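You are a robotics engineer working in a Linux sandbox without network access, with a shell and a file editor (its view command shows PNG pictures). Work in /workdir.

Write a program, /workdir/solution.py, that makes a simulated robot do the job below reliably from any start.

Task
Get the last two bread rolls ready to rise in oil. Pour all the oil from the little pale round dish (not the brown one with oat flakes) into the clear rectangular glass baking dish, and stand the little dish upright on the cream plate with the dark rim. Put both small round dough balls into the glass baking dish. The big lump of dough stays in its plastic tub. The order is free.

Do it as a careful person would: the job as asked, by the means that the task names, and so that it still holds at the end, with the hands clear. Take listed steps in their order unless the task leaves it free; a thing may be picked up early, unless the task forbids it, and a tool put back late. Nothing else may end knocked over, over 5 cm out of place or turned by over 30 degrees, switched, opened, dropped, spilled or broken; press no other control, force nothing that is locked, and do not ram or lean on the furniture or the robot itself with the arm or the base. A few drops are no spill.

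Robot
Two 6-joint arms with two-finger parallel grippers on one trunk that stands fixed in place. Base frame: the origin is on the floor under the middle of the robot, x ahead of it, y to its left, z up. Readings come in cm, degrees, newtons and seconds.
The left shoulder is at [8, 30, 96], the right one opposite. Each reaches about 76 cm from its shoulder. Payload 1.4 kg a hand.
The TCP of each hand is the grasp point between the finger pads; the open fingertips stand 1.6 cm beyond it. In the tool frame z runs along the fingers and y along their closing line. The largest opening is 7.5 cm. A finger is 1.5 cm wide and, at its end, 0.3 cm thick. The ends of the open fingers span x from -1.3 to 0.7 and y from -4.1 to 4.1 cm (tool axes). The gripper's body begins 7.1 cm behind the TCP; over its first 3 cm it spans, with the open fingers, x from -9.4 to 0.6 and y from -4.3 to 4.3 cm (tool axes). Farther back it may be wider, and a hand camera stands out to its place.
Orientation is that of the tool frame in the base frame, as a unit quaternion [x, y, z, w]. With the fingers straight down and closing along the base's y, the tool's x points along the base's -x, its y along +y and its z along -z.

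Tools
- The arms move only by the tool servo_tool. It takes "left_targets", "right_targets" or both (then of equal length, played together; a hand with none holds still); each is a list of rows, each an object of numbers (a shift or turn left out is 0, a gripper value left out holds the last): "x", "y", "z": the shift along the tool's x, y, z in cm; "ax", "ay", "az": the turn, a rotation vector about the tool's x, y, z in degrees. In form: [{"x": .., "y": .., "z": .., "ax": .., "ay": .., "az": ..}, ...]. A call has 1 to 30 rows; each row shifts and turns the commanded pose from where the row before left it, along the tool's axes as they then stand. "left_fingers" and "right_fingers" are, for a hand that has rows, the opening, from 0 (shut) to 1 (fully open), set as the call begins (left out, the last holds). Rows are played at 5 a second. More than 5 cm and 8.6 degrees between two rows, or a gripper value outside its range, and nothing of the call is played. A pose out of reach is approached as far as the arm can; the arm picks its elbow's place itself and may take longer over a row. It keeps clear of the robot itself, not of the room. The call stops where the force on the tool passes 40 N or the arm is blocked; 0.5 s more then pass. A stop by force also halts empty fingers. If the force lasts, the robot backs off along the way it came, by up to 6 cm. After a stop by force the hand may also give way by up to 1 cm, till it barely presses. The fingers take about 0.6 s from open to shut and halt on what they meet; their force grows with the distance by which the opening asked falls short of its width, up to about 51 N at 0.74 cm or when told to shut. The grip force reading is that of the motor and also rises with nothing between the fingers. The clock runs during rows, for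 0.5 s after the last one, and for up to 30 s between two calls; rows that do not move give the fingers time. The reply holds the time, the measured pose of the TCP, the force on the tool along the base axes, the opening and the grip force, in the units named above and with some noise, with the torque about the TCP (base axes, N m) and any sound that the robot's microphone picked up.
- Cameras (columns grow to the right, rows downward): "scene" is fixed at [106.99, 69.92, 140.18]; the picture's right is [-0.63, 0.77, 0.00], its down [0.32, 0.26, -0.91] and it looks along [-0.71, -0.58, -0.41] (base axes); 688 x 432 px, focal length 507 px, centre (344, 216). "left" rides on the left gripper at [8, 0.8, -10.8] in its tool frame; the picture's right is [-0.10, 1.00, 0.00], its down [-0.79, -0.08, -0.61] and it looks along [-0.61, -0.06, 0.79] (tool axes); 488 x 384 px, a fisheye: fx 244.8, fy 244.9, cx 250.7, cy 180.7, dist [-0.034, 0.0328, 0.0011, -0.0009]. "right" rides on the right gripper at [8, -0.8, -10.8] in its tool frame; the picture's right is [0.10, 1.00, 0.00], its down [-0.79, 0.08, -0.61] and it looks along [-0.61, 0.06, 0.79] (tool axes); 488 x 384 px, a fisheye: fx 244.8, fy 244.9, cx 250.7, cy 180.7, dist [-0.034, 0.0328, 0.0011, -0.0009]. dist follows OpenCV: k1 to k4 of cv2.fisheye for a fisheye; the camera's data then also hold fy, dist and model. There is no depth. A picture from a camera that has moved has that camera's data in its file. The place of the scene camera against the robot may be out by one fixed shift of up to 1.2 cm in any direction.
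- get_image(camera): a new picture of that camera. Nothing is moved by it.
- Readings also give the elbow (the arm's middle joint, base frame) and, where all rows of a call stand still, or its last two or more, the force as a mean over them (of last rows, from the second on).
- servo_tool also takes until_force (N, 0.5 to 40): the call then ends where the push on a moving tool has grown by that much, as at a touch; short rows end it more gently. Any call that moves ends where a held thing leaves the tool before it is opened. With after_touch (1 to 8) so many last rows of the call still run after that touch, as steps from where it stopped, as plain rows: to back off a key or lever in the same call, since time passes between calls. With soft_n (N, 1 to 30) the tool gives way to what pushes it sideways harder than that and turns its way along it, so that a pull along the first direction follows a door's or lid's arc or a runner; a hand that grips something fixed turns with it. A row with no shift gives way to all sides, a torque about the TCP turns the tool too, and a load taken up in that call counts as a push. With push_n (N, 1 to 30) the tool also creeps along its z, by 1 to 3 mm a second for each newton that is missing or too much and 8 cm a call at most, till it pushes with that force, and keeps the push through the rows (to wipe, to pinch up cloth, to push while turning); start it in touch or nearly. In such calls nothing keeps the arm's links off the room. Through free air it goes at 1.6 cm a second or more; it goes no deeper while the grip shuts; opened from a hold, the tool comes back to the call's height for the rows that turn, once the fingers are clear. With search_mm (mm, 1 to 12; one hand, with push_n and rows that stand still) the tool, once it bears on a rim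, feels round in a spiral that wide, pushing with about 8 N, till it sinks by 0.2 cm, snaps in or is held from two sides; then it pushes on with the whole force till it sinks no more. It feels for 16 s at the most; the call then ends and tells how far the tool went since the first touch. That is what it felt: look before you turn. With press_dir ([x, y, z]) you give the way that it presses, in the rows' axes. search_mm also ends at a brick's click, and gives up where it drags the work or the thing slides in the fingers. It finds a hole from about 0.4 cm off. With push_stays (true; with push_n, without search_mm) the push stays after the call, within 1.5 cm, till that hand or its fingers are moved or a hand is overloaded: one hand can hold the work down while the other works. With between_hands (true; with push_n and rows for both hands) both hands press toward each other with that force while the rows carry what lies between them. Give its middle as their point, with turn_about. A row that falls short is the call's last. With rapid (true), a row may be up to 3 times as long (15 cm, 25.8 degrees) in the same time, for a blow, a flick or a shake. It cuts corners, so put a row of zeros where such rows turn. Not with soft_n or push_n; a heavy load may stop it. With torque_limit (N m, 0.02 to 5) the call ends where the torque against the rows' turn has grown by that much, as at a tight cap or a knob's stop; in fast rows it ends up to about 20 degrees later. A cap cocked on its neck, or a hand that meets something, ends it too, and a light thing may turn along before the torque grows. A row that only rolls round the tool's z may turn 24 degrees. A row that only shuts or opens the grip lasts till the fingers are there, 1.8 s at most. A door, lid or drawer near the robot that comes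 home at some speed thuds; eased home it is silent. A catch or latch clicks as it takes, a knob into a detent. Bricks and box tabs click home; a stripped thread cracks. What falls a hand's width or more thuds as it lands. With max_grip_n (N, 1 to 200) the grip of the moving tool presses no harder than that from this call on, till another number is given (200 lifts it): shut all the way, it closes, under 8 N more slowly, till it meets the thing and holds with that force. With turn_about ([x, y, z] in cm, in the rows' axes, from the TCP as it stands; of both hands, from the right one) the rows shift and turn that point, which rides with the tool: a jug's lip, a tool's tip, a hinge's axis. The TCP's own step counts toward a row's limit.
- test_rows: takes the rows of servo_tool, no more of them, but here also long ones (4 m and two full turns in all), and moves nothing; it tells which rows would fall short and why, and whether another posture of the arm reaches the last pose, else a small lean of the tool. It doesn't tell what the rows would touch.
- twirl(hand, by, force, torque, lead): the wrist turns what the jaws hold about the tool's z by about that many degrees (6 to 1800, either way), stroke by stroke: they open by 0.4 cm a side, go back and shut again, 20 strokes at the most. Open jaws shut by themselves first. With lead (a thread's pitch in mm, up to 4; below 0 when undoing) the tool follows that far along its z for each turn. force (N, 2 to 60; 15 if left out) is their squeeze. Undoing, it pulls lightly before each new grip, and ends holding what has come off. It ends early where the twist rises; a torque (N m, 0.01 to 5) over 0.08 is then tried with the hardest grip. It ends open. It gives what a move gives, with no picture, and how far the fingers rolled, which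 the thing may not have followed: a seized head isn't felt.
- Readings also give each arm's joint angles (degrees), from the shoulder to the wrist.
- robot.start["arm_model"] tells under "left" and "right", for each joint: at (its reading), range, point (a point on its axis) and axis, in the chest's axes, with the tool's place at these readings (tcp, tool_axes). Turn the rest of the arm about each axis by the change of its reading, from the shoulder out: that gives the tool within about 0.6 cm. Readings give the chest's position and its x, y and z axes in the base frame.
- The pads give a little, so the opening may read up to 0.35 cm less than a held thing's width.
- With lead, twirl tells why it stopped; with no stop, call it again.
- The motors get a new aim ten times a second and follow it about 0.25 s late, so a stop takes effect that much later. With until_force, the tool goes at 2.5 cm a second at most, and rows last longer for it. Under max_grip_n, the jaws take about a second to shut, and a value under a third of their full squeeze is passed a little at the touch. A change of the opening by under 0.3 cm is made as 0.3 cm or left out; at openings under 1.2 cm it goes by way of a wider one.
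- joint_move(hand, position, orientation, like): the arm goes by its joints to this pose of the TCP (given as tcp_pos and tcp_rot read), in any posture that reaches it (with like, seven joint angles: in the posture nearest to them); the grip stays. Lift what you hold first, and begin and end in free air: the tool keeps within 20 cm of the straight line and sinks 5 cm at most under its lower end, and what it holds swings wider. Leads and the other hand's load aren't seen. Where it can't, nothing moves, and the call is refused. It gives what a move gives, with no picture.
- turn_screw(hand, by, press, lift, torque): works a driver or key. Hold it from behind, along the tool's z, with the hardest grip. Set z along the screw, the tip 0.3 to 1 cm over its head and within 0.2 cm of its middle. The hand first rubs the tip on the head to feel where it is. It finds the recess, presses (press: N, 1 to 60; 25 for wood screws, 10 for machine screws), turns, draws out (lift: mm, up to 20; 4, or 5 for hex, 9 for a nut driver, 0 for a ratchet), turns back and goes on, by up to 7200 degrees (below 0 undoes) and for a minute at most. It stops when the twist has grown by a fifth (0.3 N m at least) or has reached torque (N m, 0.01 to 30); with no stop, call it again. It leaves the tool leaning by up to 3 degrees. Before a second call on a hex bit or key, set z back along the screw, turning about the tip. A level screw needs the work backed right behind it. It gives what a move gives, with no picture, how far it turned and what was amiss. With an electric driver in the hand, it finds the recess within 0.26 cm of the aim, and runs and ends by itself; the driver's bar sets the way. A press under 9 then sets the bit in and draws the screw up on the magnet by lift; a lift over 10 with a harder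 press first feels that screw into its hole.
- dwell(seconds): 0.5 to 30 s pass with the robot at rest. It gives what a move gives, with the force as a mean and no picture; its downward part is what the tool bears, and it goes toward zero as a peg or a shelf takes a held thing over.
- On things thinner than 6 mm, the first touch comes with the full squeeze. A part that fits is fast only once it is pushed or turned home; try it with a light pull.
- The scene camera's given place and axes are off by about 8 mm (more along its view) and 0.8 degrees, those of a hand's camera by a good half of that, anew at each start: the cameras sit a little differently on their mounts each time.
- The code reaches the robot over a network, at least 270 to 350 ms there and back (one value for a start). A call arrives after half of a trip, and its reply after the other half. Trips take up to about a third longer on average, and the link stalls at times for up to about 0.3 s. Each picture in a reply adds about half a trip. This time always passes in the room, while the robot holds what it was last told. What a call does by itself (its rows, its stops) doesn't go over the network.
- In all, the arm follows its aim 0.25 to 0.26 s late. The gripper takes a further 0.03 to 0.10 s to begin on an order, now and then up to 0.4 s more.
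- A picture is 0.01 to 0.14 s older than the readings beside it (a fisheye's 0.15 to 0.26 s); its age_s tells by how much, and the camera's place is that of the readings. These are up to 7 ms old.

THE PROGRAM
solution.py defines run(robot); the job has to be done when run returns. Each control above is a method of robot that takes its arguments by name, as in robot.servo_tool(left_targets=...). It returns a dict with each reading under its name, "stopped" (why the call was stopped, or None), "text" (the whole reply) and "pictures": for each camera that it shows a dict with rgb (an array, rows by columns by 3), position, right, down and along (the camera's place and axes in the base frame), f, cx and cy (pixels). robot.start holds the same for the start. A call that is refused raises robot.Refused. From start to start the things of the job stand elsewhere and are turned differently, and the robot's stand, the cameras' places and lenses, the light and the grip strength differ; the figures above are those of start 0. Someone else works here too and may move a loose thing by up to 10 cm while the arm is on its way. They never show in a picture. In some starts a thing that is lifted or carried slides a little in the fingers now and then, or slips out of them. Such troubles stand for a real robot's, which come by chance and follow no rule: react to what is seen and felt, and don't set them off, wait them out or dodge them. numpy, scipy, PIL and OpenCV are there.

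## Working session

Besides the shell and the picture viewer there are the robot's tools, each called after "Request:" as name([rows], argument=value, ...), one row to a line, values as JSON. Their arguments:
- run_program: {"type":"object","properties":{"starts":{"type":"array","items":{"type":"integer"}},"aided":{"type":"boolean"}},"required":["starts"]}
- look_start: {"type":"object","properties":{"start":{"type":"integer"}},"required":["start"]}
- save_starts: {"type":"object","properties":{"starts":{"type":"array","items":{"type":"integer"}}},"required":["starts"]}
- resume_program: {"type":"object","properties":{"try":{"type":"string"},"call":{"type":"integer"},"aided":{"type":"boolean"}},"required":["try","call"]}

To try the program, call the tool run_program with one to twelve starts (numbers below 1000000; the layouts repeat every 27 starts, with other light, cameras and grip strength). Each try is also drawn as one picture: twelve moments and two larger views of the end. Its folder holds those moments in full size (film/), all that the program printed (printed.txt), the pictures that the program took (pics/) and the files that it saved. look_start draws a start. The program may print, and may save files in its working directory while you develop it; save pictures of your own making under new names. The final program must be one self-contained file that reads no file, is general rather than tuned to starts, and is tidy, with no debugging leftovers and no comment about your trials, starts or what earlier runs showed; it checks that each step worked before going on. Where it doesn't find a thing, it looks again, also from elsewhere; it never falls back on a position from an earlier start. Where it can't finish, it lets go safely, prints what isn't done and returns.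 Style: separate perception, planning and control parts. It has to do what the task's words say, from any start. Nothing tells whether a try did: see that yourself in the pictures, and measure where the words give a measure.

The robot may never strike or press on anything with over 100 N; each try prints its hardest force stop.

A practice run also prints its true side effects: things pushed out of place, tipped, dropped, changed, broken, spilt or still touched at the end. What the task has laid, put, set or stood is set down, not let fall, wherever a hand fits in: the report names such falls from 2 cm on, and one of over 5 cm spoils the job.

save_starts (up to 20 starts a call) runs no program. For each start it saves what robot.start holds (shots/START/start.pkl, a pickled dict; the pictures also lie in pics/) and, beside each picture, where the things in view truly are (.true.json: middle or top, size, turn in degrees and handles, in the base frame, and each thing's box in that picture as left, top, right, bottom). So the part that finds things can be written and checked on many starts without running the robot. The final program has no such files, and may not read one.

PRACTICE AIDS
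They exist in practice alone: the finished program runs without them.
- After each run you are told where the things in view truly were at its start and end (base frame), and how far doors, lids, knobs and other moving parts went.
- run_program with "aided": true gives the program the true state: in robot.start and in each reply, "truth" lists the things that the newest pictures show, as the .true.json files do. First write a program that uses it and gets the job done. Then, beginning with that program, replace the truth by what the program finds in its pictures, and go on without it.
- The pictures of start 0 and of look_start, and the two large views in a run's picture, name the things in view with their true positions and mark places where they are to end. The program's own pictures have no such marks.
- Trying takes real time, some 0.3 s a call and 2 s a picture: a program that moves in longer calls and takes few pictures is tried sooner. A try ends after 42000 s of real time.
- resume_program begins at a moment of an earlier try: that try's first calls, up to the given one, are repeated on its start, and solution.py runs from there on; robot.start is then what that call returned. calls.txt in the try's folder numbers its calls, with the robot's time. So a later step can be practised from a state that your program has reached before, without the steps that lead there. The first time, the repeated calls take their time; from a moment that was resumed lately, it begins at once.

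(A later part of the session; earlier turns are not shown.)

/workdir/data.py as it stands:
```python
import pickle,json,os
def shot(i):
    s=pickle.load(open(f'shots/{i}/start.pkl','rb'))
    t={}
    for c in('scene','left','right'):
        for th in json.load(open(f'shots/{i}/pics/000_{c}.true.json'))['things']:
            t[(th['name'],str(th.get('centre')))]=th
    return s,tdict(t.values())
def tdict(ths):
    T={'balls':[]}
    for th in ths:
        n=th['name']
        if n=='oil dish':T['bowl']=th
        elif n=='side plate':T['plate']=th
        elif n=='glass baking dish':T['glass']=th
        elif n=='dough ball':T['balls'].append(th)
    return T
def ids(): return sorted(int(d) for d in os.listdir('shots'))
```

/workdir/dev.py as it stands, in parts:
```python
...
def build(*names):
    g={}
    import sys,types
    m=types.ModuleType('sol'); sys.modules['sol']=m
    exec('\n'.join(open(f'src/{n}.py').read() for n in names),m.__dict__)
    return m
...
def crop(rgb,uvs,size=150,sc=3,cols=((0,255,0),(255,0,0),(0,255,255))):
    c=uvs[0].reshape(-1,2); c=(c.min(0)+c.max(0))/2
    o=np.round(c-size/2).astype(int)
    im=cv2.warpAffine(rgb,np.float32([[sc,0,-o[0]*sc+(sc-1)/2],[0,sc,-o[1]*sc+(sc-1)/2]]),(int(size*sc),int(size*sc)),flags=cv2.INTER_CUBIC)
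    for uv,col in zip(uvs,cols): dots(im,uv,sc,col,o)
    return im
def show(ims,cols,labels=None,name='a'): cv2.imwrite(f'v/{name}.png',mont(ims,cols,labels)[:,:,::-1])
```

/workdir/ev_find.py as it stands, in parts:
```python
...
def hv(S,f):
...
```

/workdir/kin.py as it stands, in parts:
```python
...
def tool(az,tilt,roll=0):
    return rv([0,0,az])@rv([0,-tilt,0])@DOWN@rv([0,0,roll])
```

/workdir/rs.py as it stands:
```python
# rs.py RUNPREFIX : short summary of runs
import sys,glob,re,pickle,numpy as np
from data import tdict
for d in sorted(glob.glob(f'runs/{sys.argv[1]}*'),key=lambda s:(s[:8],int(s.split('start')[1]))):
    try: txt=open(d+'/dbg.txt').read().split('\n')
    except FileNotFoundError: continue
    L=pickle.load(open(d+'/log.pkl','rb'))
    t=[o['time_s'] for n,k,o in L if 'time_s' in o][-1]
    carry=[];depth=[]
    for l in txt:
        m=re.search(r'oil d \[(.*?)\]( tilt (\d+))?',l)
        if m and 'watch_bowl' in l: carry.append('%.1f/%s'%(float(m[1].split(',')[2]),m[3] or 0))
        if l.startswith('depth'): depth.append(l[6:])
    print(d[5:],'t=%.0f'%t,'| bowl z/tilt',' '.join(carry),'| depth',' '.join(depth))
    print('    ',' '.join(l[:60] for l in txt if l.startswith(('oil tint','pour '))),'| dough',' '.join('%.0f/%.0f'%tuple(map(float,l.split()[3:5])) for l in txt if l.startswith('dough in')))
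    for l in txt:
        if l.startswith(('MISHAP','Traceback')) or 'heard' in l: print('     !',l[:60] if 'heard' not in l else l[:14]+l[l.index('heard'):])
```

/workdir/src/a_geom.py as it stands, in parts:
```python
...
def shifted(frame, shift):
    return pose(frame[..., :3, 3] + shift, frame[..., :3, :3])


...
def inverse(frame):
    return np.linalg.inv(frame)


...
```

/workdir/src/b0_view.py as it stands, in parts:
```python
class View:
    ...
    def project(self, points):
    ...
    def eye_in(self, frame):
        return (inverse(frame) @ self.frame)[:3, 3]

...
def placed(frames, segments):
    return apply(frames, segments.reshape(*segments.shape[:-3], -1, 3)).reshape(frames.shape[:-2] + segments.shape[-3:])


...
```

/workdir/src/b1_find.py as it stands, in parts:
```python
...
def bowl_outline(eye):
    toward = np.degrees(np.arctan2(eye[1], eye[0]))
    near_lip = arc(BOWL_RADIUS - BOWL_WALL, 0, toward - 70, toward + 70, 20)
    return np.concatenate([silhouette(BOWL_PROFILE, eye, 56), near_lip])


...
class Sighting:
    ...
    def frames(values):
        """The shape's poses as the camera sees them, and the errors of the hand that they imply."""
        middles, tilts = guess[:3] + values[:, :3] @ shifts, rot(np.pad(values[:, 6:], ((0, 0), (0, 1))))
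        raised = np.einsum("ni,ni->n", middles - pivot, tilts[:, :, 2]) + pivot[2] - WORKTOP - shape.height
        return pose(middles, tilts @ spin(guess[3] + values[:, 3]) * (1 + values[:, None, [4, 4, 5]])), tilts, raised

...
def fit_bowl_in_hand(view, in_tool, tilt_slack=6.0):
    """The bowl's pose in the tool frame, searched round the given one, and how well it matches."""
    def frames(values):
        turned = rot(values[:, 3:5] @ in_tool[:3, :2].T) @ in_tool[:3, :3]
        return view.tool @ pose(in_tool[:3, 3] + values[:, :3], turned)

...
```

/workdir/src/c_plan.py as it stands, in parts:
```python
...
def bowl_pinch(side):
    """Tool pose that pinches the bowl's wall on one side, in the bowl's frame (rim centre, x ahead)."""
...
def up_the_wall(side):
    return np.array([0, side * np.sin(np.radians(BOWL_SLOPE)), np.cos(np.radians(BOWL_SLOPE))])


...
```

```bash
cd /workdir; python rs.py 014; cat > dg.sh <<'E'
#!/bin/bash
# dg.sh RUN PATTERN BEFORE AFTER
sed -e 's/_run_code\.//; s/|glass \[[^]]*\]//; s/|side  \[[^]]*\]//' runs/$1/dbg.txt | grep -v "^detect plate scene\|^detect glass dish scene" | grep -B$3 -A$4 -m${5:-1} "$2" | cut -c1-${6:-200}
E
chmod +x dg.sh; ./dg.sh 014_start8 "cannot reach" 32 22
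```

```text
014_start3 t=256 | bowl z/tilt 91.6/2 92.8/1 99.5/1 98.9/1 103.1/108 99.0/1 | depth 1.09 0.89 1.05 1.07 1.10 1.03 1.02
     pour [ 51.63  20.41  28.14 -11.86 -95.  ] 8.935056697087962 oil tint 0.4186471 | dough 22/79 23/79 22/79 22/79 22/78 26/81 23/80 22/79
     ! MISHAP stopped in row 1 (left hand): the held thing left the
     ! MISHAP the dough ball is not where it was
014_start5 t=290 | bowl z/tilt 91.7/5 93.2/4 99.4/3 99.4/4 104.2/112 98.3/6 | depth 1.37 1.35 1.40 1.37 1.41 0.70 0.86 0.86
     pour [ 57.81  27.48  37.2   -2.8  -95.  ] 8.826295099715233 oil tint 0.5118648 | dough 24/77 22/77 24/78 23/78 20/74 3/-83 23/77 25/79 23/78
     ! MISHAP stopped in row 3 (left hand): the held thing left the
     ! MISHAP stopped in row 5 (left hand): the held thing left the
     ! MISHAP the dough ball has slipped out
014_start8 t=300 | bowl z/tilt 91.7/6 92.9/1 99.0/1 91.6/2 91.8/7 100.2/2 99.3/1 103.4/113 98.9/1 | depth 1.32 1.41 1.41 2.13 1.11 1.06 1.12 1.12 1.09 1.13
     pour None -inf pour [ 57.23  25.17  34.6   -5.4  -95.  ] 9.013157259578099 oil tint 0.23298368 | dough 20/74 19/76 20/76 22/75 21/77 21/75
     ! MISHAP the left hand cannot reach the glass dish
014_start11 t=313 | bowl z/tilt 91.6/3 91.8/8 100.1/9 91.8/5 93.4/1 99.6/1 99.5/2 98.9/2 98.8/3 103.3/109 99.0/4 | depth 2.00 0.47 0.57 1.41 1.36 1.21 1.44 1.08 1.08 1.32 1.33 1.34
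     pour [ 62.08  20.25  30.12   5.12 -95.  ] 8.935720147217387 pour [ 61.97  20.28  30.13  -9.87 -95.  ] 8.932432880667378 pour [ 60.13  20.29  29.81 -10.19 -95.  ] 8.933058013877684 pour [ 62.13  20.28  30.16  -9.84 -95.  ] 8.939588775611766 oil tint 0.91716135 | dough 25/79 25/79 25/78 25/79 26/79 26/78 25/79 25/79
     ! MISHAP the oil dish hangs by its very rim
     ! MISHAP stopped in row 1 (left hand): the held thing left the
014_start17 t=219 | bowl z/tilt 91.5/1 92.8/2 99.6/1 98.6/4 107.2/114 99.0/3 | depth 1.73 1.75 1.78 1.75 1.73 1.68 1.82
     pour [ 53.19  13.3    2.55  12.55 125.  ] 4.157604289869623 oil tint 0.8342327 | dough 21/76 20/75 20/76 23/79 23/80 23/77 22/80 23/80
     ! MISHAP stopped in row 3 (left hand): the held thing left the
014_start22 t=244 | bowl z/tilt 91.6/1 92.8/8 100.2/3 99.2/2 102.8/112 98.9/2 | depth 1.86 1.80 1.82 1.76 1.66 1.74 1.90 1.77 1.80
     pour [ 55.94  24.23  33.42  -6.58 -95.  ] 8.882422252392027 oil tint 0.5810603 | dough 18/72 23/77 23/77 13/72 21/78 21/77
  left t=38.4 aim [42.92 -6.51 95.24] lag [0.08 0.25 0.69] [-0.2 -0.8  0.2] open 2.62 F [0.8, -0.2, 1.6] 
PIC #19 left do_oil.pick_bowl dough [43.0, 45.9, 91.5]|dough [55.9, 46.1, 91.5]|oil d [40.2, -10.6, 91.5]
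bowl in hand 0.84 [-0.    0.02  0.03  0.46  0.28]
  left t=41.2 aim [42.4  -7.29 92.24] lag [0.15 0.11 0.61] [-0.3 -0.4 -0.4] open 2.62 F [-0.4, 0.6, 3.0] 
PIC #21 left do_oil.pick_bowl dough [43.0, 45.9, 91.5]|dough [55.9, 46.1, 91.5]|oil d [40.2, -10.6, 91.5]
bowl in hand 0.56 [ 0.03 -0.24  0.17 -0.88  0.2 ]
  left t=43.9 aim [42.4  -7.29 92.24] lag [0.08 0.2  0.43] [ 0.  -0.3  0.1] open 0.70 F [2.2, 0.5, 2.3] 
PIC #23 left do_oil.pick_bowl.watch_bowl dough [43.0, 45.9, 91.5]|dough [55.9, 46.1, 91.5]|oil d [40.2, -10.4, 91.7] tilt 6
bowl in hand 0.58 [-0.25  0.18 -0.37 -6.29 -0.61]
depth 1.32
  left t=46.5 aim [42.38 -7.64 94.48] lag [-0.24  0.49 -0.65] [0.8 0.9 0.2] open 0.70 F [-5.4, 5.3, -4.2] 
  left t=48.1 aim [42.7  -7.93 95.57] lag [-0.34  0.58 -1.17] [1.5 1.3 0.2] open 0.70 F [0.0, 1.0, -1.4] 
PIC #26 left do_oil.pick_bowl.watch_bowl dough [43.0, 45.9, 91.5]|dough [55.9, 46.1, 91.5]|oil d [40.1, -10.7, 92.9] tilt 1
bowl in hand 0.63 [ 0.   -0.   -0.05  0.92  1.43]
depth 1.41
  left t=52.1 aim [ 42.8   -8.02 102.39] lag [-0.04  0.47 -1.82] [2.  1.5 0.2] open 0.70 F [-0.5, 1.0, -4.1] 
PIC #28 left do_oil.pick_bowl.watch_bowl dough [43.0, 45.9, 91.5]|dough [55.9, 46.1, 91.5]|oil d [40.4, -11.0, 99.0] tilt 1
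bowl in hand 0.64 [-0.01 -0.02 -0.03  1.02  1.34]
depth 1.41
PIC #29 scene do_oil.pour.glance dough [43.0, 45.9, 91.5]|dough [55.9, 46.1, 91.5]|oil d [40.4, -11.0, 99.0] tilt 1
pour None -inf
  left t=57.9 aim [42.5  -7.92 95.84] lag [-0.21  0.5  -0.95] [ 2.   1.3 -0.1] open 0.70 F [5.9, -6.2, 0.4] 
  left t=59.3 aim [42.67 -7.94 95.24] lag [-0.3   0.51 -0.67] [ 1.5  0.8 -0.3] open 0.70 F [1.3, -1.7, 0.5] 
  left t=60.8 aim [42.75 -7.95 94.64] lag [-0.35  0.46 -0.33] [ 1.1  0.5 -0.2] open 0.70 F [-2.9, 1.8, -1.0] 
  left t=62.3 aim [42.81 -7.9  94.04] lag [-0.34  0.35 -0.31] [ 0.9  0.3 -0.2] open 0.70 F [-2.1, 1.6, 0.4] 
  left t=63.8 aim [42.8  -7.79 93.44] lag [-0.33  0.31  0.02] [ 0.7  0.2 -0.2] open 0.67 F [0.1, -0.9, 0.7] 
  left t=65.2 aim [42.79 -7.75 92.84] lag [-0.28  0.2   0.14] [ 0.7  0.1 -0.1] open 0.67 F [-0.6, -1.5, 2.3] 
  left t=66.8 aim [42.74 -7.64 92.24] lag [ 0.02 -0.07  0.7 ] [-0.4 -0.7 -0.1] open 0.67 F [2.8, -2.9, 2.6] 
  left t=68.3 aim [42.44 -7.37 91.64] lag [ 0.33 -0.38  1.25] [-1.6 -1.4 -0.2] open 0.67 F [-0.4, -0.7, 2.3] 
  left t=70.1 aim [42.44 -7.37 92.89] lag [ 0.14 -0.2   0.06] [-0.9 -0.7 -0.2] open 0.67 F [-2.6, 1.7, -1.9] 
  left t=71.6 aim [42.44 -7.37 92.89] lag [ 0.07 -0.09  0.01] [-0.6 -0.4 -0.2] open 2.58 F [-1.3, 1.7, -1.1] 
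  left t=74.2 aim [43.1  -6.47 99.73] lag [ 0.04  0.03 -1.05] [0.6 0.6 0. ] open 2.58 F [0.1, -0.7, -3.0] 
MISHAP the left hand cannot reach the glass dish
  left t=80.9 aim [ 28.  46. 112.] lag [-0.1   0.   -0.08] [ 0.1  0.  -0.1] open 2.58 F [-2.5, -3.6, -5.7] 
PIC #42 scene do_oil.search dough [43.0, 45.9, 91.5]|dough [55.9, 46.1, 91.5]|oil d [40.2, -11.1, 91.5]
  right t=87.7 aim [ 47.54  -5.95 109.  ] lag [ 0.04 -0.27 -0.72] [-0.6  0.8 -0.4] open 7.50 F [0.9, -0.4, -0.8] 
PIC #44 right do_oil.search.look_down_on dough [43.0, 45.9, 91.5]|dough [55.9, 46.1, 91.5]|oil d [40.2, -11.1, 91.5]
detect plate hand [('0.90*', [57.3, -0.2, 0.0]), ('0.90', [57.4, -0.2, 0.0]), ('0.90', [57.3, -0.2, 0.0]), ('0.90', [57.3, -0.2, 0.0])] [ 1.99 -1.58] [56.73  0.29 91.08]
PIC #45 scene do_oil.search.anchor dough [43.0, 45.9, 91.5]|dough [55.9, 46.1, 91.5]|oil d [40.2, -11.1, 91.5]
scene error [ 0.14  0.02  0.03 -0.05  0.34 -0.06]
PIC #46 scene do_oil.search dough [43.0, 45.9, 91.5]|dough [55.9, 46.1, 91.5]|oil d [40.2, -11.1, 91.5]
detect oil dish scene [('0.73*', [40.3, -11.1, 0.0]), ('0.73', [40.3, -11.1, 0.0]), ('0.48c', [84.1, 47.2, 0.0]), ('0.42c', [47.8, 36.8, 0.0])]
  right t=93.5 aim [ 32.44 -15.47 109.  ] lag [0.21 0.22 0.02] [-0.2 -0.3  0.2] open 7.50 F [2.7, 1.5, 2.2] 
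PIC #48 right do_oil.search.look_down_on dough [43.0, 45.9, 91.5]|dough [55.9, 46.1, 91.5]|oil d [40.2, -11.1, 91.5]
detect oil dish hand [('0.87*', [40.1, -11.3, 0.0]), ('0.87', [40.1, -11.3, 0.0]), ('0.39', [49.2, -2.6, 0.0]), ('0.39', [48.3, -7.1, 0.0])] [ 1.8  -0.85] [ 39.63 -11.05  92.73]
PIC #49 scene do_oil.search.anchor dough [43.0, 45.9, 91.5]|dough [55.9, 46.1, 91.5]|oil d [40.2, -11.1, 91.5]
detect oil dish scene [('0.74*', [40.3, -11.2, 0.0]), ('0.74', [40.3, -11.2, 0.0])]
scene error [ 0.14  0.02  0.03 -0.05  0.35 -0.07]
PIC #50 scene do_oil.take_stock.glance dough [43.0, 45.9, 91.5]|dough [55.9, 46.1, 91.5]|oil d [40.2, -11.1, 91.5]
PIC #51 scene do_oil.take_stock dough [43.0, 45.9, 91.5]|dough [55.9, 46.1, 91.5]|oil d [40.2, -11.1, 91.5]
detect dough ball scene [('0.63*', [42.8, 46.9, 0.0]), ('0.51', [81.3, 48.3, 0.0]), ('0.51', [56.2, 46.6, 0.0]), ('0.51c', [40.2, -10.5, 0.0])]
ratings {('left', -1): 14.0, ('left', 1): 14.1, ('right', -1): 12.3, ('right', 1): 11.8}
  right t=102.5 aim [ 28. -46. 112.] lag [-0.11  0.05  0.04] [-0.2  0.3 -0.2] open 7.50 F [-2.2, 2.8, -6.0] 
  left t=109.2 aim [42.88 -6.39 98.75] lag [0.05 0.11 0.71] [-0.2 -0.6  0.1] open 2.58 F [0.2, 0.3, 1.3] 
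PIC #54 left do_oil.pick_bowl.hover_over_bowl dough [43.0, 45.9, 91.5]|dough [55.9, 46.1, 91.5]|oil d [40.2, -11.1, 91.5]
```

```bash
cd /workdir && ./dg.sh 014_start11 "very rim" 38 3; echo; ./dg.sh 014_start3 "not where" 12 12; echo;  ./dg.sh 014_start5 "slipped" 24 6
```

```text
detect oil dish hand [('0.87*', [40.1, -11.2, 0.0]), ('0.87', [40.1, -11.2, 0.0]), ('0.62', [41.2, -13.6, 0.0])] [1.49 1.74] [ 39.97 -11.36  93.43]
PIC #16 scene pick_bowl.hover_over_bowl.anchor dough [48.0, 40.9, 91.5]|dough [60.9, 41.1, 91.5]|oil d [40.1, -11.2, 91.5]
detect oil dish scene [('0.73*', [39.4, -10.8, 0.0]), ('0.73', [39.4, -10.8, 0.0])]
scene error [ 0.01  0.15 -0.01 -0.29 -0.11 -0.1 ]
PIC #17 scene pick_bowl.hover_over_bowl.glance dough [48.0, 40.9, 91.5]|dough [60.9, 41.1, 91.5]|oil d [40.1, -11.2, 91.5]
  left t=40.9 aim [42.03 -7.39 95.29] lag [0.18 0.22 0.71] [-0.1 -0.6  0.3] open 2.59 F [0.1, 2.0, 1.2] 
PIC #19 left do_oil.pick_bowl dough [48.0, 40.9, 91.5]|dough [60.9, 41.1, 91.5]|oil d [40.1, -11.2, 91.5]
bowl in hand 0.84 [ 0.04  0.07  0.01  0.39 -0.2 ]
  left t=43.7 aim [41.64 -7.88 92.46] lag [0.24 0.24 0.73] [-0.4 -0.4  0. ] open 2.59 F [1.0, -0.1, 1.7] 
PIC #21 left do_oil.pick_bowl dough [48.0, 40.9, 91.5]|dough [60.9, 41.1, 91.5]|oil d [40.1, -11.2, 91.5]
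bowl in hand 0.56 [ 0.01 -0.02  0.2  -1.06  0.26]
  left t=46.3 aim [41.64 -7.88 92.46] lag [0.39 0.09 0.84] [-0.6 -0.7  0.1] open 0.34 F [-1.0, 1.1, 1.2] 
PIC #23 left do_oil.pick_bowl.watch_bowl dough [48.0, 40.9, 91.5]|dough [60.9, 41.1, 91.5]|oil d [40.0, -11.2, 91.6] tilt 3
bowl in hand 0.61 [-0.88 -1.26  1.02  5.64  5.06]
depth 2.00
  left t=49.1 aim [41.09 -6.03 93.36] lag [ 0.24 -0.22 -0.19] [ 0.3 -0.4 -0.1] open 0.34 F [4.6, -4.8, 1.9] 
  left t=50.6 aim [41.24 -5.72 94.39] lag [-0.11  0.13 -1.16] [ 1.6  0.7 -0. ] open 0.34 F [4.1, -3.0, -1.6] 
PIC #26 left do_oil.pick_bowl.watch_bowl dough [48.0, 40.9, 91.5]|dough [60.9, 41.1, 91.5]|oil d [38.8, -9.4, 91.8] tilt 8
bowl in hand 0.50 [ 0.27 -0.02  1.5  -7.03  5.42]
depth 0.47
  left t=55.1 aim [ 41.03  -5.1  103.16] lag [ 0.02  0.54 -1.88] [1.8 2.4 0.1] open 0.34 F [-3.1, 3.4, -4.6] 
  left t=56.6 aim [ 40.9   -5.52 103.87] lag [-0.15  0.54 -1.89] [ 2.3  2.5 -0. ] open 0.34 F [1.8, -0.8, -3.6] 
PIC #29 left do_oil.pick_bowl.watch_bowl dough [48.0, 40.9, 91.5]|dough [60.9, 41.1, 91.5]|oil d [38.8, -8.5, 100.1] tilt 9
bowl in hand 0.55 [ 0.25  1.05 -0.87  2.25 -4.34]
depth 0.57
PIC #30 scene do_oil.pour.glance dough [48.0, 40.9, 91.5]|dough [60.9, 41.1, 91.5]|oil d [38.8, -8.5, 100.1] tilt 9
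pour [ 62.08  20.25  30.12   5.12 -95.  ] 8.935720147217387
  left t=61.7 aim [41.13 -6.9  96.68] lag [-0.08  0.63 -0.37] [1.5 0.3 0.1] open 0.34 F [-1.5, 3.1, -0.6] 
  left t=63.2 aim [41.06 -7.   96.08] lag [-0.21  0.69 -0.68] [1.4 0.3 0.2] open 0.34 F [-2.8, 2.4, -1.6] 
  left t=64.7 aim [41.19 -7.06 95.48] lag [-0.27  0.73 -0.63] [1.6 0.7 0.3] open 0.34 F [-1.0, 2.1, 0.2] 
  left t=66.1 aim [41.25 -7.1  94.88] lag [-0.04  0.54 -0.23] [1.3 0.5 0.3] open 0.34 F [-0.4, 0.7, 0.6] 
  left t=67.6 aim [41.02 -6.9  94.28] lag [-0.09  0.53 -0.43] [1.3 0.6 0.2] open 0.34 F [0.8, -1.0, 1.4] 
  left t=69.0 aim [41.07 -6.9  93.68] lag [-0.15  0.49 -0.21] [0.8 0.4 0.2] open 0.34 F [0.3, 0.0, 1.2] 
  left t=70.5 aim [41.13 -6.86 93.08] lag [-0.07  0.34  0.32] [0.4 0.1 0.2] open 0.34 F [-3.7, 2.8, 0.5] 
  left t=72.0 aim [41.04 -6.71 92.48] lag [0.18 0.06 0.85] [-0.4 -0.6  0.2] open 0.34 F [-2.7, 2.8, 2.8] 
  left t=73.4 aim [41.04 -6.71 93.33] lag [0.06 0.04 0.06] [-0.3 -0.3 -0. ] open 0.34 F [-2.5, 1.9, -1.0] 
  left t=74.9 aim [41.04 -6.71 93.33] lag [0.08 0.05 0.05] [-0.3 -0.2  0.1] open 2.64 F [-1.4, 3.1, -0.7] 
  left t=77.3 aim [ 41.78  -5.65 100.12] lag [ 0.06 -0.09 -1.03] [0.5 0.9 0.3] open 2.64 F [0.3, 0.2, -2.1] 
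MISHAP the oil dish hangs by its very rim
  left t=83.9 aim [ 28.  46. 112.] lag [ 0.21 -0.04 -0.01] [-0.4 -0.5 -0.2] open 2.64 F [-1.5, -2.9, -3.5] 
PIC #43 scene do_oil.search dough [48.0, 40.9, 91.5]|dough [60.9, 41.1, 91.5]|oil d [39.1, -10.4, 91.5]
  right t=90.1 aim [ 49.83 -10.41 109.  ] lag [ 0.11 -0.36  0.28] [ 0.  -0.5 -0.3] open 7.50 F [-4.4, -2.9, -3.3] 

detect dough ball scene [('0.77*', [56.1, 41.0, 0.0]), ('0.59*', [37.1, 21.9, 0.0]), ('0.50c', [26.9, 15.9, 0.0]), ('0.49c', [28.7, 9.4, 0.0])]
  left t=192.0 aim [ 47.35  39.04 109.  ] lag [ 0.25 -0.21 -0.13] [-0.1  0.3 -0.7] open 7.50 F [3.4, 0.4, 3.2] 
PIC #104 left do_balls.search.look_down_on dough [38.0, 21.4, 92.1]|dough [55.9, 41.1, 91.5]|oil d [57.1, -5.5, 91.9]
detect dough ball hand [('0.73*', [57.7, 40.9, 0.0]), ('0.40c', [61.4, 26.5, 0.0]), ('0.32c', [53.8, 33.6, 0.0]), ('0.29c', [48.2, 28.4, 0.0])] [ 0.01 -0.08] [57.73 40.88 92.65]
PIC #105 scene pick_ball.hover_over_ball.choose_ball_grip dough [38.0, 21.4, 92.1]|dough [55.9, 41.1, 91.5]|oil d [57.1, -5.5, 91.9]
detect dough ball scene [('0.81*', [56.1, 41.0, 0.0])]
ball pick [ 0. 20.  0.] room 2.8 lift -0.0 margin 26.2
  left t=196.2 aim [ 57.55  40.81 100.14] lag [0.66 0.11 1.19] [ 0.4 -2.8 -0.4] open 6.80 F [-4.1, -1.2, -2.4] 
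PIC #107 left do_balls.pick_ball.hover_over_ball dough [38.0, 21.4, 92.1]|dough [55.9, 41.1, 91.5]|oil d [57.1, -5.5, 91.9]
detect dough ball hand [('0.21', [57.4, 38.6, 0.0]), ('0.20c', [57.8, 41.5, 0.0])]
detect dough ball hand [('0.42', [63.9, 44.5, 0.0]), ('0.35', [68.4, 43.9, 0.0]), ('0.26', [57.5, 32.6, 0.0]), ('0.23c', [57.7, 47.2, 0.0])]
detect dough ball hand [('0.21', [57.4, 38.6, 0.0]), ('0.20c', [57.8, 41.5, 0.0])]
MISHAP the dough ball is not where it was
  left t=201.7 aim [ 28.  46. 112.] lag [0.11 0.16 0.27] [ 0.3 -0.3  0.1] open 6.80 F [3.3, 0.5, 4.0] 
PIC #109 scene do_balls.take_stock.glance dough [38.0, 21.4, 92.1]|dough [55.9, 41.1, 91.5]|oil d [57.1, -5.5, 91.9]
PIC #110 scene do_balls.take_stock dough [38.0, 21.4, 92.1]|dough [55.9, 41.1, 91.5]|oil d [57.1, -5.5, 91.9]
detect dough ball scene [('0.80*', [56.1, 40.9, 0.0]), ('0.55', [37.1, 22.0, 0.0]), ('0.50c', [26.9, 16.2, 0.0]), ('0.50c', [55.1, 32.0, 0.0])]
PIC #111 scene do_balls.search dough [38.0, 21.4, 92.1]|dough [55.9, 41.1, 91.5]|oil d [57.1, -5.5, 91.9]
detect dough ball scene [('0.81*', [56.2, 40.9, 0.0]), ('0.58*', [37.1, 21.9, 0.0]), ('0.52c', [26.9, 16.1, 0.0]), ('0.49c', [56.0, -3.4, 0.0])]
  left t=207.8 aim [ 47.36  39.02 109.  ] lag [-0.03  0.17  0.07] [-0.4 -0.2 -0.2] open 7.50 F [8.0, 2.4, 5.5] 
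PIC #113 left do_balls.search.look_down_on dough [38.0, 21.4, 92.1]|dough [55.9, 41.1, 91.5]|oil d [57.1, -5.5, 91.9]
detect dough ball hand [('0.77*', [57.7, 40.6, 0.0]), ('0.41c', [61.5, 26.2, 0.0]), ('0.31c', [53.9, 33.4, 0.0]), ('0.26c', [65.5, 26.4, 0.0])] [-0.01  0.  ] [57.67 40.62 92.79]
PIC #114 scene pick_ball.hover_over_ball.choose_ball_grip dough [38.0, 21.4, 92.1]|dough [55.9, 41.1, 91.5]|oil d [57.1, -5.5, 91.9]
detect dough ball scene [('0.81*', [56.2, 40.9, 0.0])]
ball pick [ 0. 20.  0.] room 2.7 lift -0.0 margin 26.2

PIC #106 left do_balls.pick_ball.hover_over_ball dough [44.5, 24.0, 92.1]|dough [60.9, 46.1, 91.5]|oil d [61.9, 0.0, 91.9]
detect dough ball hand [('0.75*', [59.9, 46.5, 0.0]), ('0.35c', [56.7, 43.0, 0.0])] [ 0.02 -0.03] [59.87 46.49 92.1 ]
PIC #107 scene pick_ball.hover_over_ball.glance dough [44.5, 24.0, 92.1]|dough [60.9, 46.1, 91.5]|oil d [61.9, 0.0, 91.9]
  left t=202.0 aim [59.72 46.67 96.21] lag [-0.17 -0.31 -0.54] [-0.1  1.1  0.1] open 6.80 F [-11.0, -5.3, -5.0] 
  left t=203.2 aim [59.91 46.87 96.8 ] lag [ 0.1  -0.28 -0.23] [ 0.1  0.5 -0.2] open 6.80 F [10.0, 6.1, 3.7] 
PIC #110 left do_balls.pick_ball dough [44.5, 24.0, 92.1]|dough [60.9, 46.1, 91.5]|oil d [61.9, 0.0, 91.9]
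detect dough ball hand [('0.66*', [59.8, 46.6, 0.0]), ('0.32c', [61.6, 50.9, 0.0]), ('0.27c', [56.8, 43.0, 0.0])] [0.02 0.07] [59.84 46.59 91.89]
  left t=206.4 aim [59.61 46.94 92.88] lag [ 0.05 -0.35 -0.63] [-0.3  0.8 -0.2] open 6.80 F [12.1, 6.3, 2.5] 
  left t=208.0 aim [59.67 47.   92.28] lag [ 0.14 -0.24 -0.46] [-0.4  0.7 -0.2] open 6.80 F [11.5, 5.2, 1.5] 
  left t=209.5 aim [59.57 46.89 91.68] lag [ 0.18 -0.21 -0.04] [-0.4  0.  -0.2] open 6.80 F [7.4, 3.3, 2.7] 
  left t=211.0 aim [59.53 46.87 91.08] lag [ 0.22 -0.16  0.49] [-0.7 -0.7 -0.3] open 6.80 F [3.0, 1.6, 1.7] 
  left t=212.5 aim [59.5  46.81 90.48] lag [ 0.29 -0.26  1.04] [-0.9 -1.5 -0.3] open 6.80 F [4.1, 2.7, 4.3] 
  left t=214.2 aim [59.5  46.81 91.52] lag [ 0.06 -0.21  0.41] [-0.6 -0.6 -0.3] open 6.80 F [-9.0, -4.4, -3.7] 
PIC #117 left do_balls.pick_ball dough [44.5, 24.0, 92.1]|dough [60.9, 46.1, 91.5]|oil d [61.9, 0.0, 91.9]
  left t=217.9 aim [59.5  46.81 91.52] lag [-0.03 -0.12  0.38] [-0.3 -0.3 -0.1] open 4.33 F [-5.5, -3.2, -0.7] 
PIC #119 left do_balls.pick_ball dough [44.5, 24.0, 92.1]|dough [61.0, 46.1, 91.5]|oil d [61.9, 0.0, 91.9]
  left t=221.2 aim [59.5  46.81 93.52] lag [-0.16 -0.09 -0.14] [-0.5  0.4  0.2] open 3.55 F [-5.4, -3.3, -2.0] 
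PIC #121 left do_balls.lay_ball_in_glass.watch_ball dough [44.5, 24.0, 92.1]|dough [61.2, 45.9, 92.3]|oil d [61.9, 0.0, 91.9]
dough in fingers 20.41417 74.061844
ball place [54.34 26.81 92.25] room 3.7 lift 0.1 margin 41.4 tipped 20
  left t=224.1 aim [ 54.1   26.83 100.63] lag [ 5.17 19.84 -4.07] [ -5.2 -18.4 -24.1] open 3.45 F [0.6, 0.1, 0.0] stopped in row 5 (left hand): the held thing left the tool; the commanded pose is now 
MISHAP stopped in row 5 (left hand): the held thing left the tool; the commanded pose is now the measured one
PIC #124 left recover.watch_ball dough [44.5, 24.0, 92.1]|dough [58.8, 48.6, 91.6]|oil d [61.9, 0.0, 91.9]
dough in fingers 3.2127857 -82.65684
MISHAP the dough ball has slipped out
  left t=231.0 aim [ 28.  46. 112.] lag [ 0.4  -0.08 -0.15] [-0.2 -0.2 -0.2] open 3.45 F [2.4, 0.9, 2.0] 
PIC #126 scene count_balls.take_stock.glance dough [44.5, 24.0, 92.1]|dough [58.8, 48.6, 91.6]|oil d [61.9, 0.0, 91.9]
PIC #127 scene do_balls.count_balls.take_stock dough [44.5, 24.0, 92.1]|dough [58.8, 48.6, 91.6]|oil d [61.9, 0.0, 91.9]
detect dough ball scene [('0.75*', [43.9, 22.8, 0.0]), ('0.73*', [58.7, 48.6, 0.0]), ('0.63c', [56.9, 2.1, 0.0]), ('0.55c', [68.1, 0.8, 0.0])]
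  left t=236.6 aim [ 42.97  26.87 112.  ] lag [-0.05 -0.01  0.05] [ 0.1 -0.3 -0.3] open 7.45 F [-6.8, 0.8, -7.7] 
PIC #129 left do_balls.count_balls.look_down_on dough [44.5, 24.0, 92.1]|dough [58.8, 48.6, 91.6]|oil d [61.9, 0.0, 91.9]
```

```bash
cd /workdir && cat > t6.py <<'E'
from ev_find import *
ims=[];lab=[]
for run,idx in (('014_start3',(104,107,116)),('014_start5',(106,110,117,119,121))):
    for f in frames(run):
        if f['i'] in idx: ims.append(f['pic']['rgb']); lab.append(run[9:]+' %d'%f['i'])
show(ims,4,lab)
ims=[];lab=[]
for run,idx in (('014_start11',(19,21,23,26,29)),('014_start8',(21,23,28))):
    T=None
    for f in frames(run):
        if f['i'] in idx:
            V=hv(S,f); P=build('a_geom','b0_view','b1_find','c_plan'); P.note=S.note
            g=S.inverse(P.bowl_pinch(1))
            if f['i']==19: g=S.inverse(S.shifted(P.bowl_pinch(1),3*P.up_the_wall(1)))
            it,m=S.fit_bowl_in_hand(V,g); F=V.tool@it
            ims.append(crop(V.rgb,[V.project(S.placed(F,S.bowl_outline(V.eye_in(F))))],190,2.5)); lab.append('%s %d %.2f'%(run[9:],f['i'],m)); print(lab[-1],V.eye_in(F))
show(ims,4,lab,'b')
E
python t6.py
```

```text
11 19 0.84 [-14.08   5.65   4.56]
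11 21 0.56 [-14.24   5.18   1.83]
11 23 0.60 [-15.57   6.57  -0.43]
11 26 0.57 [-14.03   5.11   1.87]
11 29 0.63 [-13.85   5.08   1.75]
8 21 0.56 [-13.14   5.17   2.1 ]
8 23 0.58 [-12.98   4.68   2.45]
8 28 0.63 [-12.95   4.72   1.94]
```

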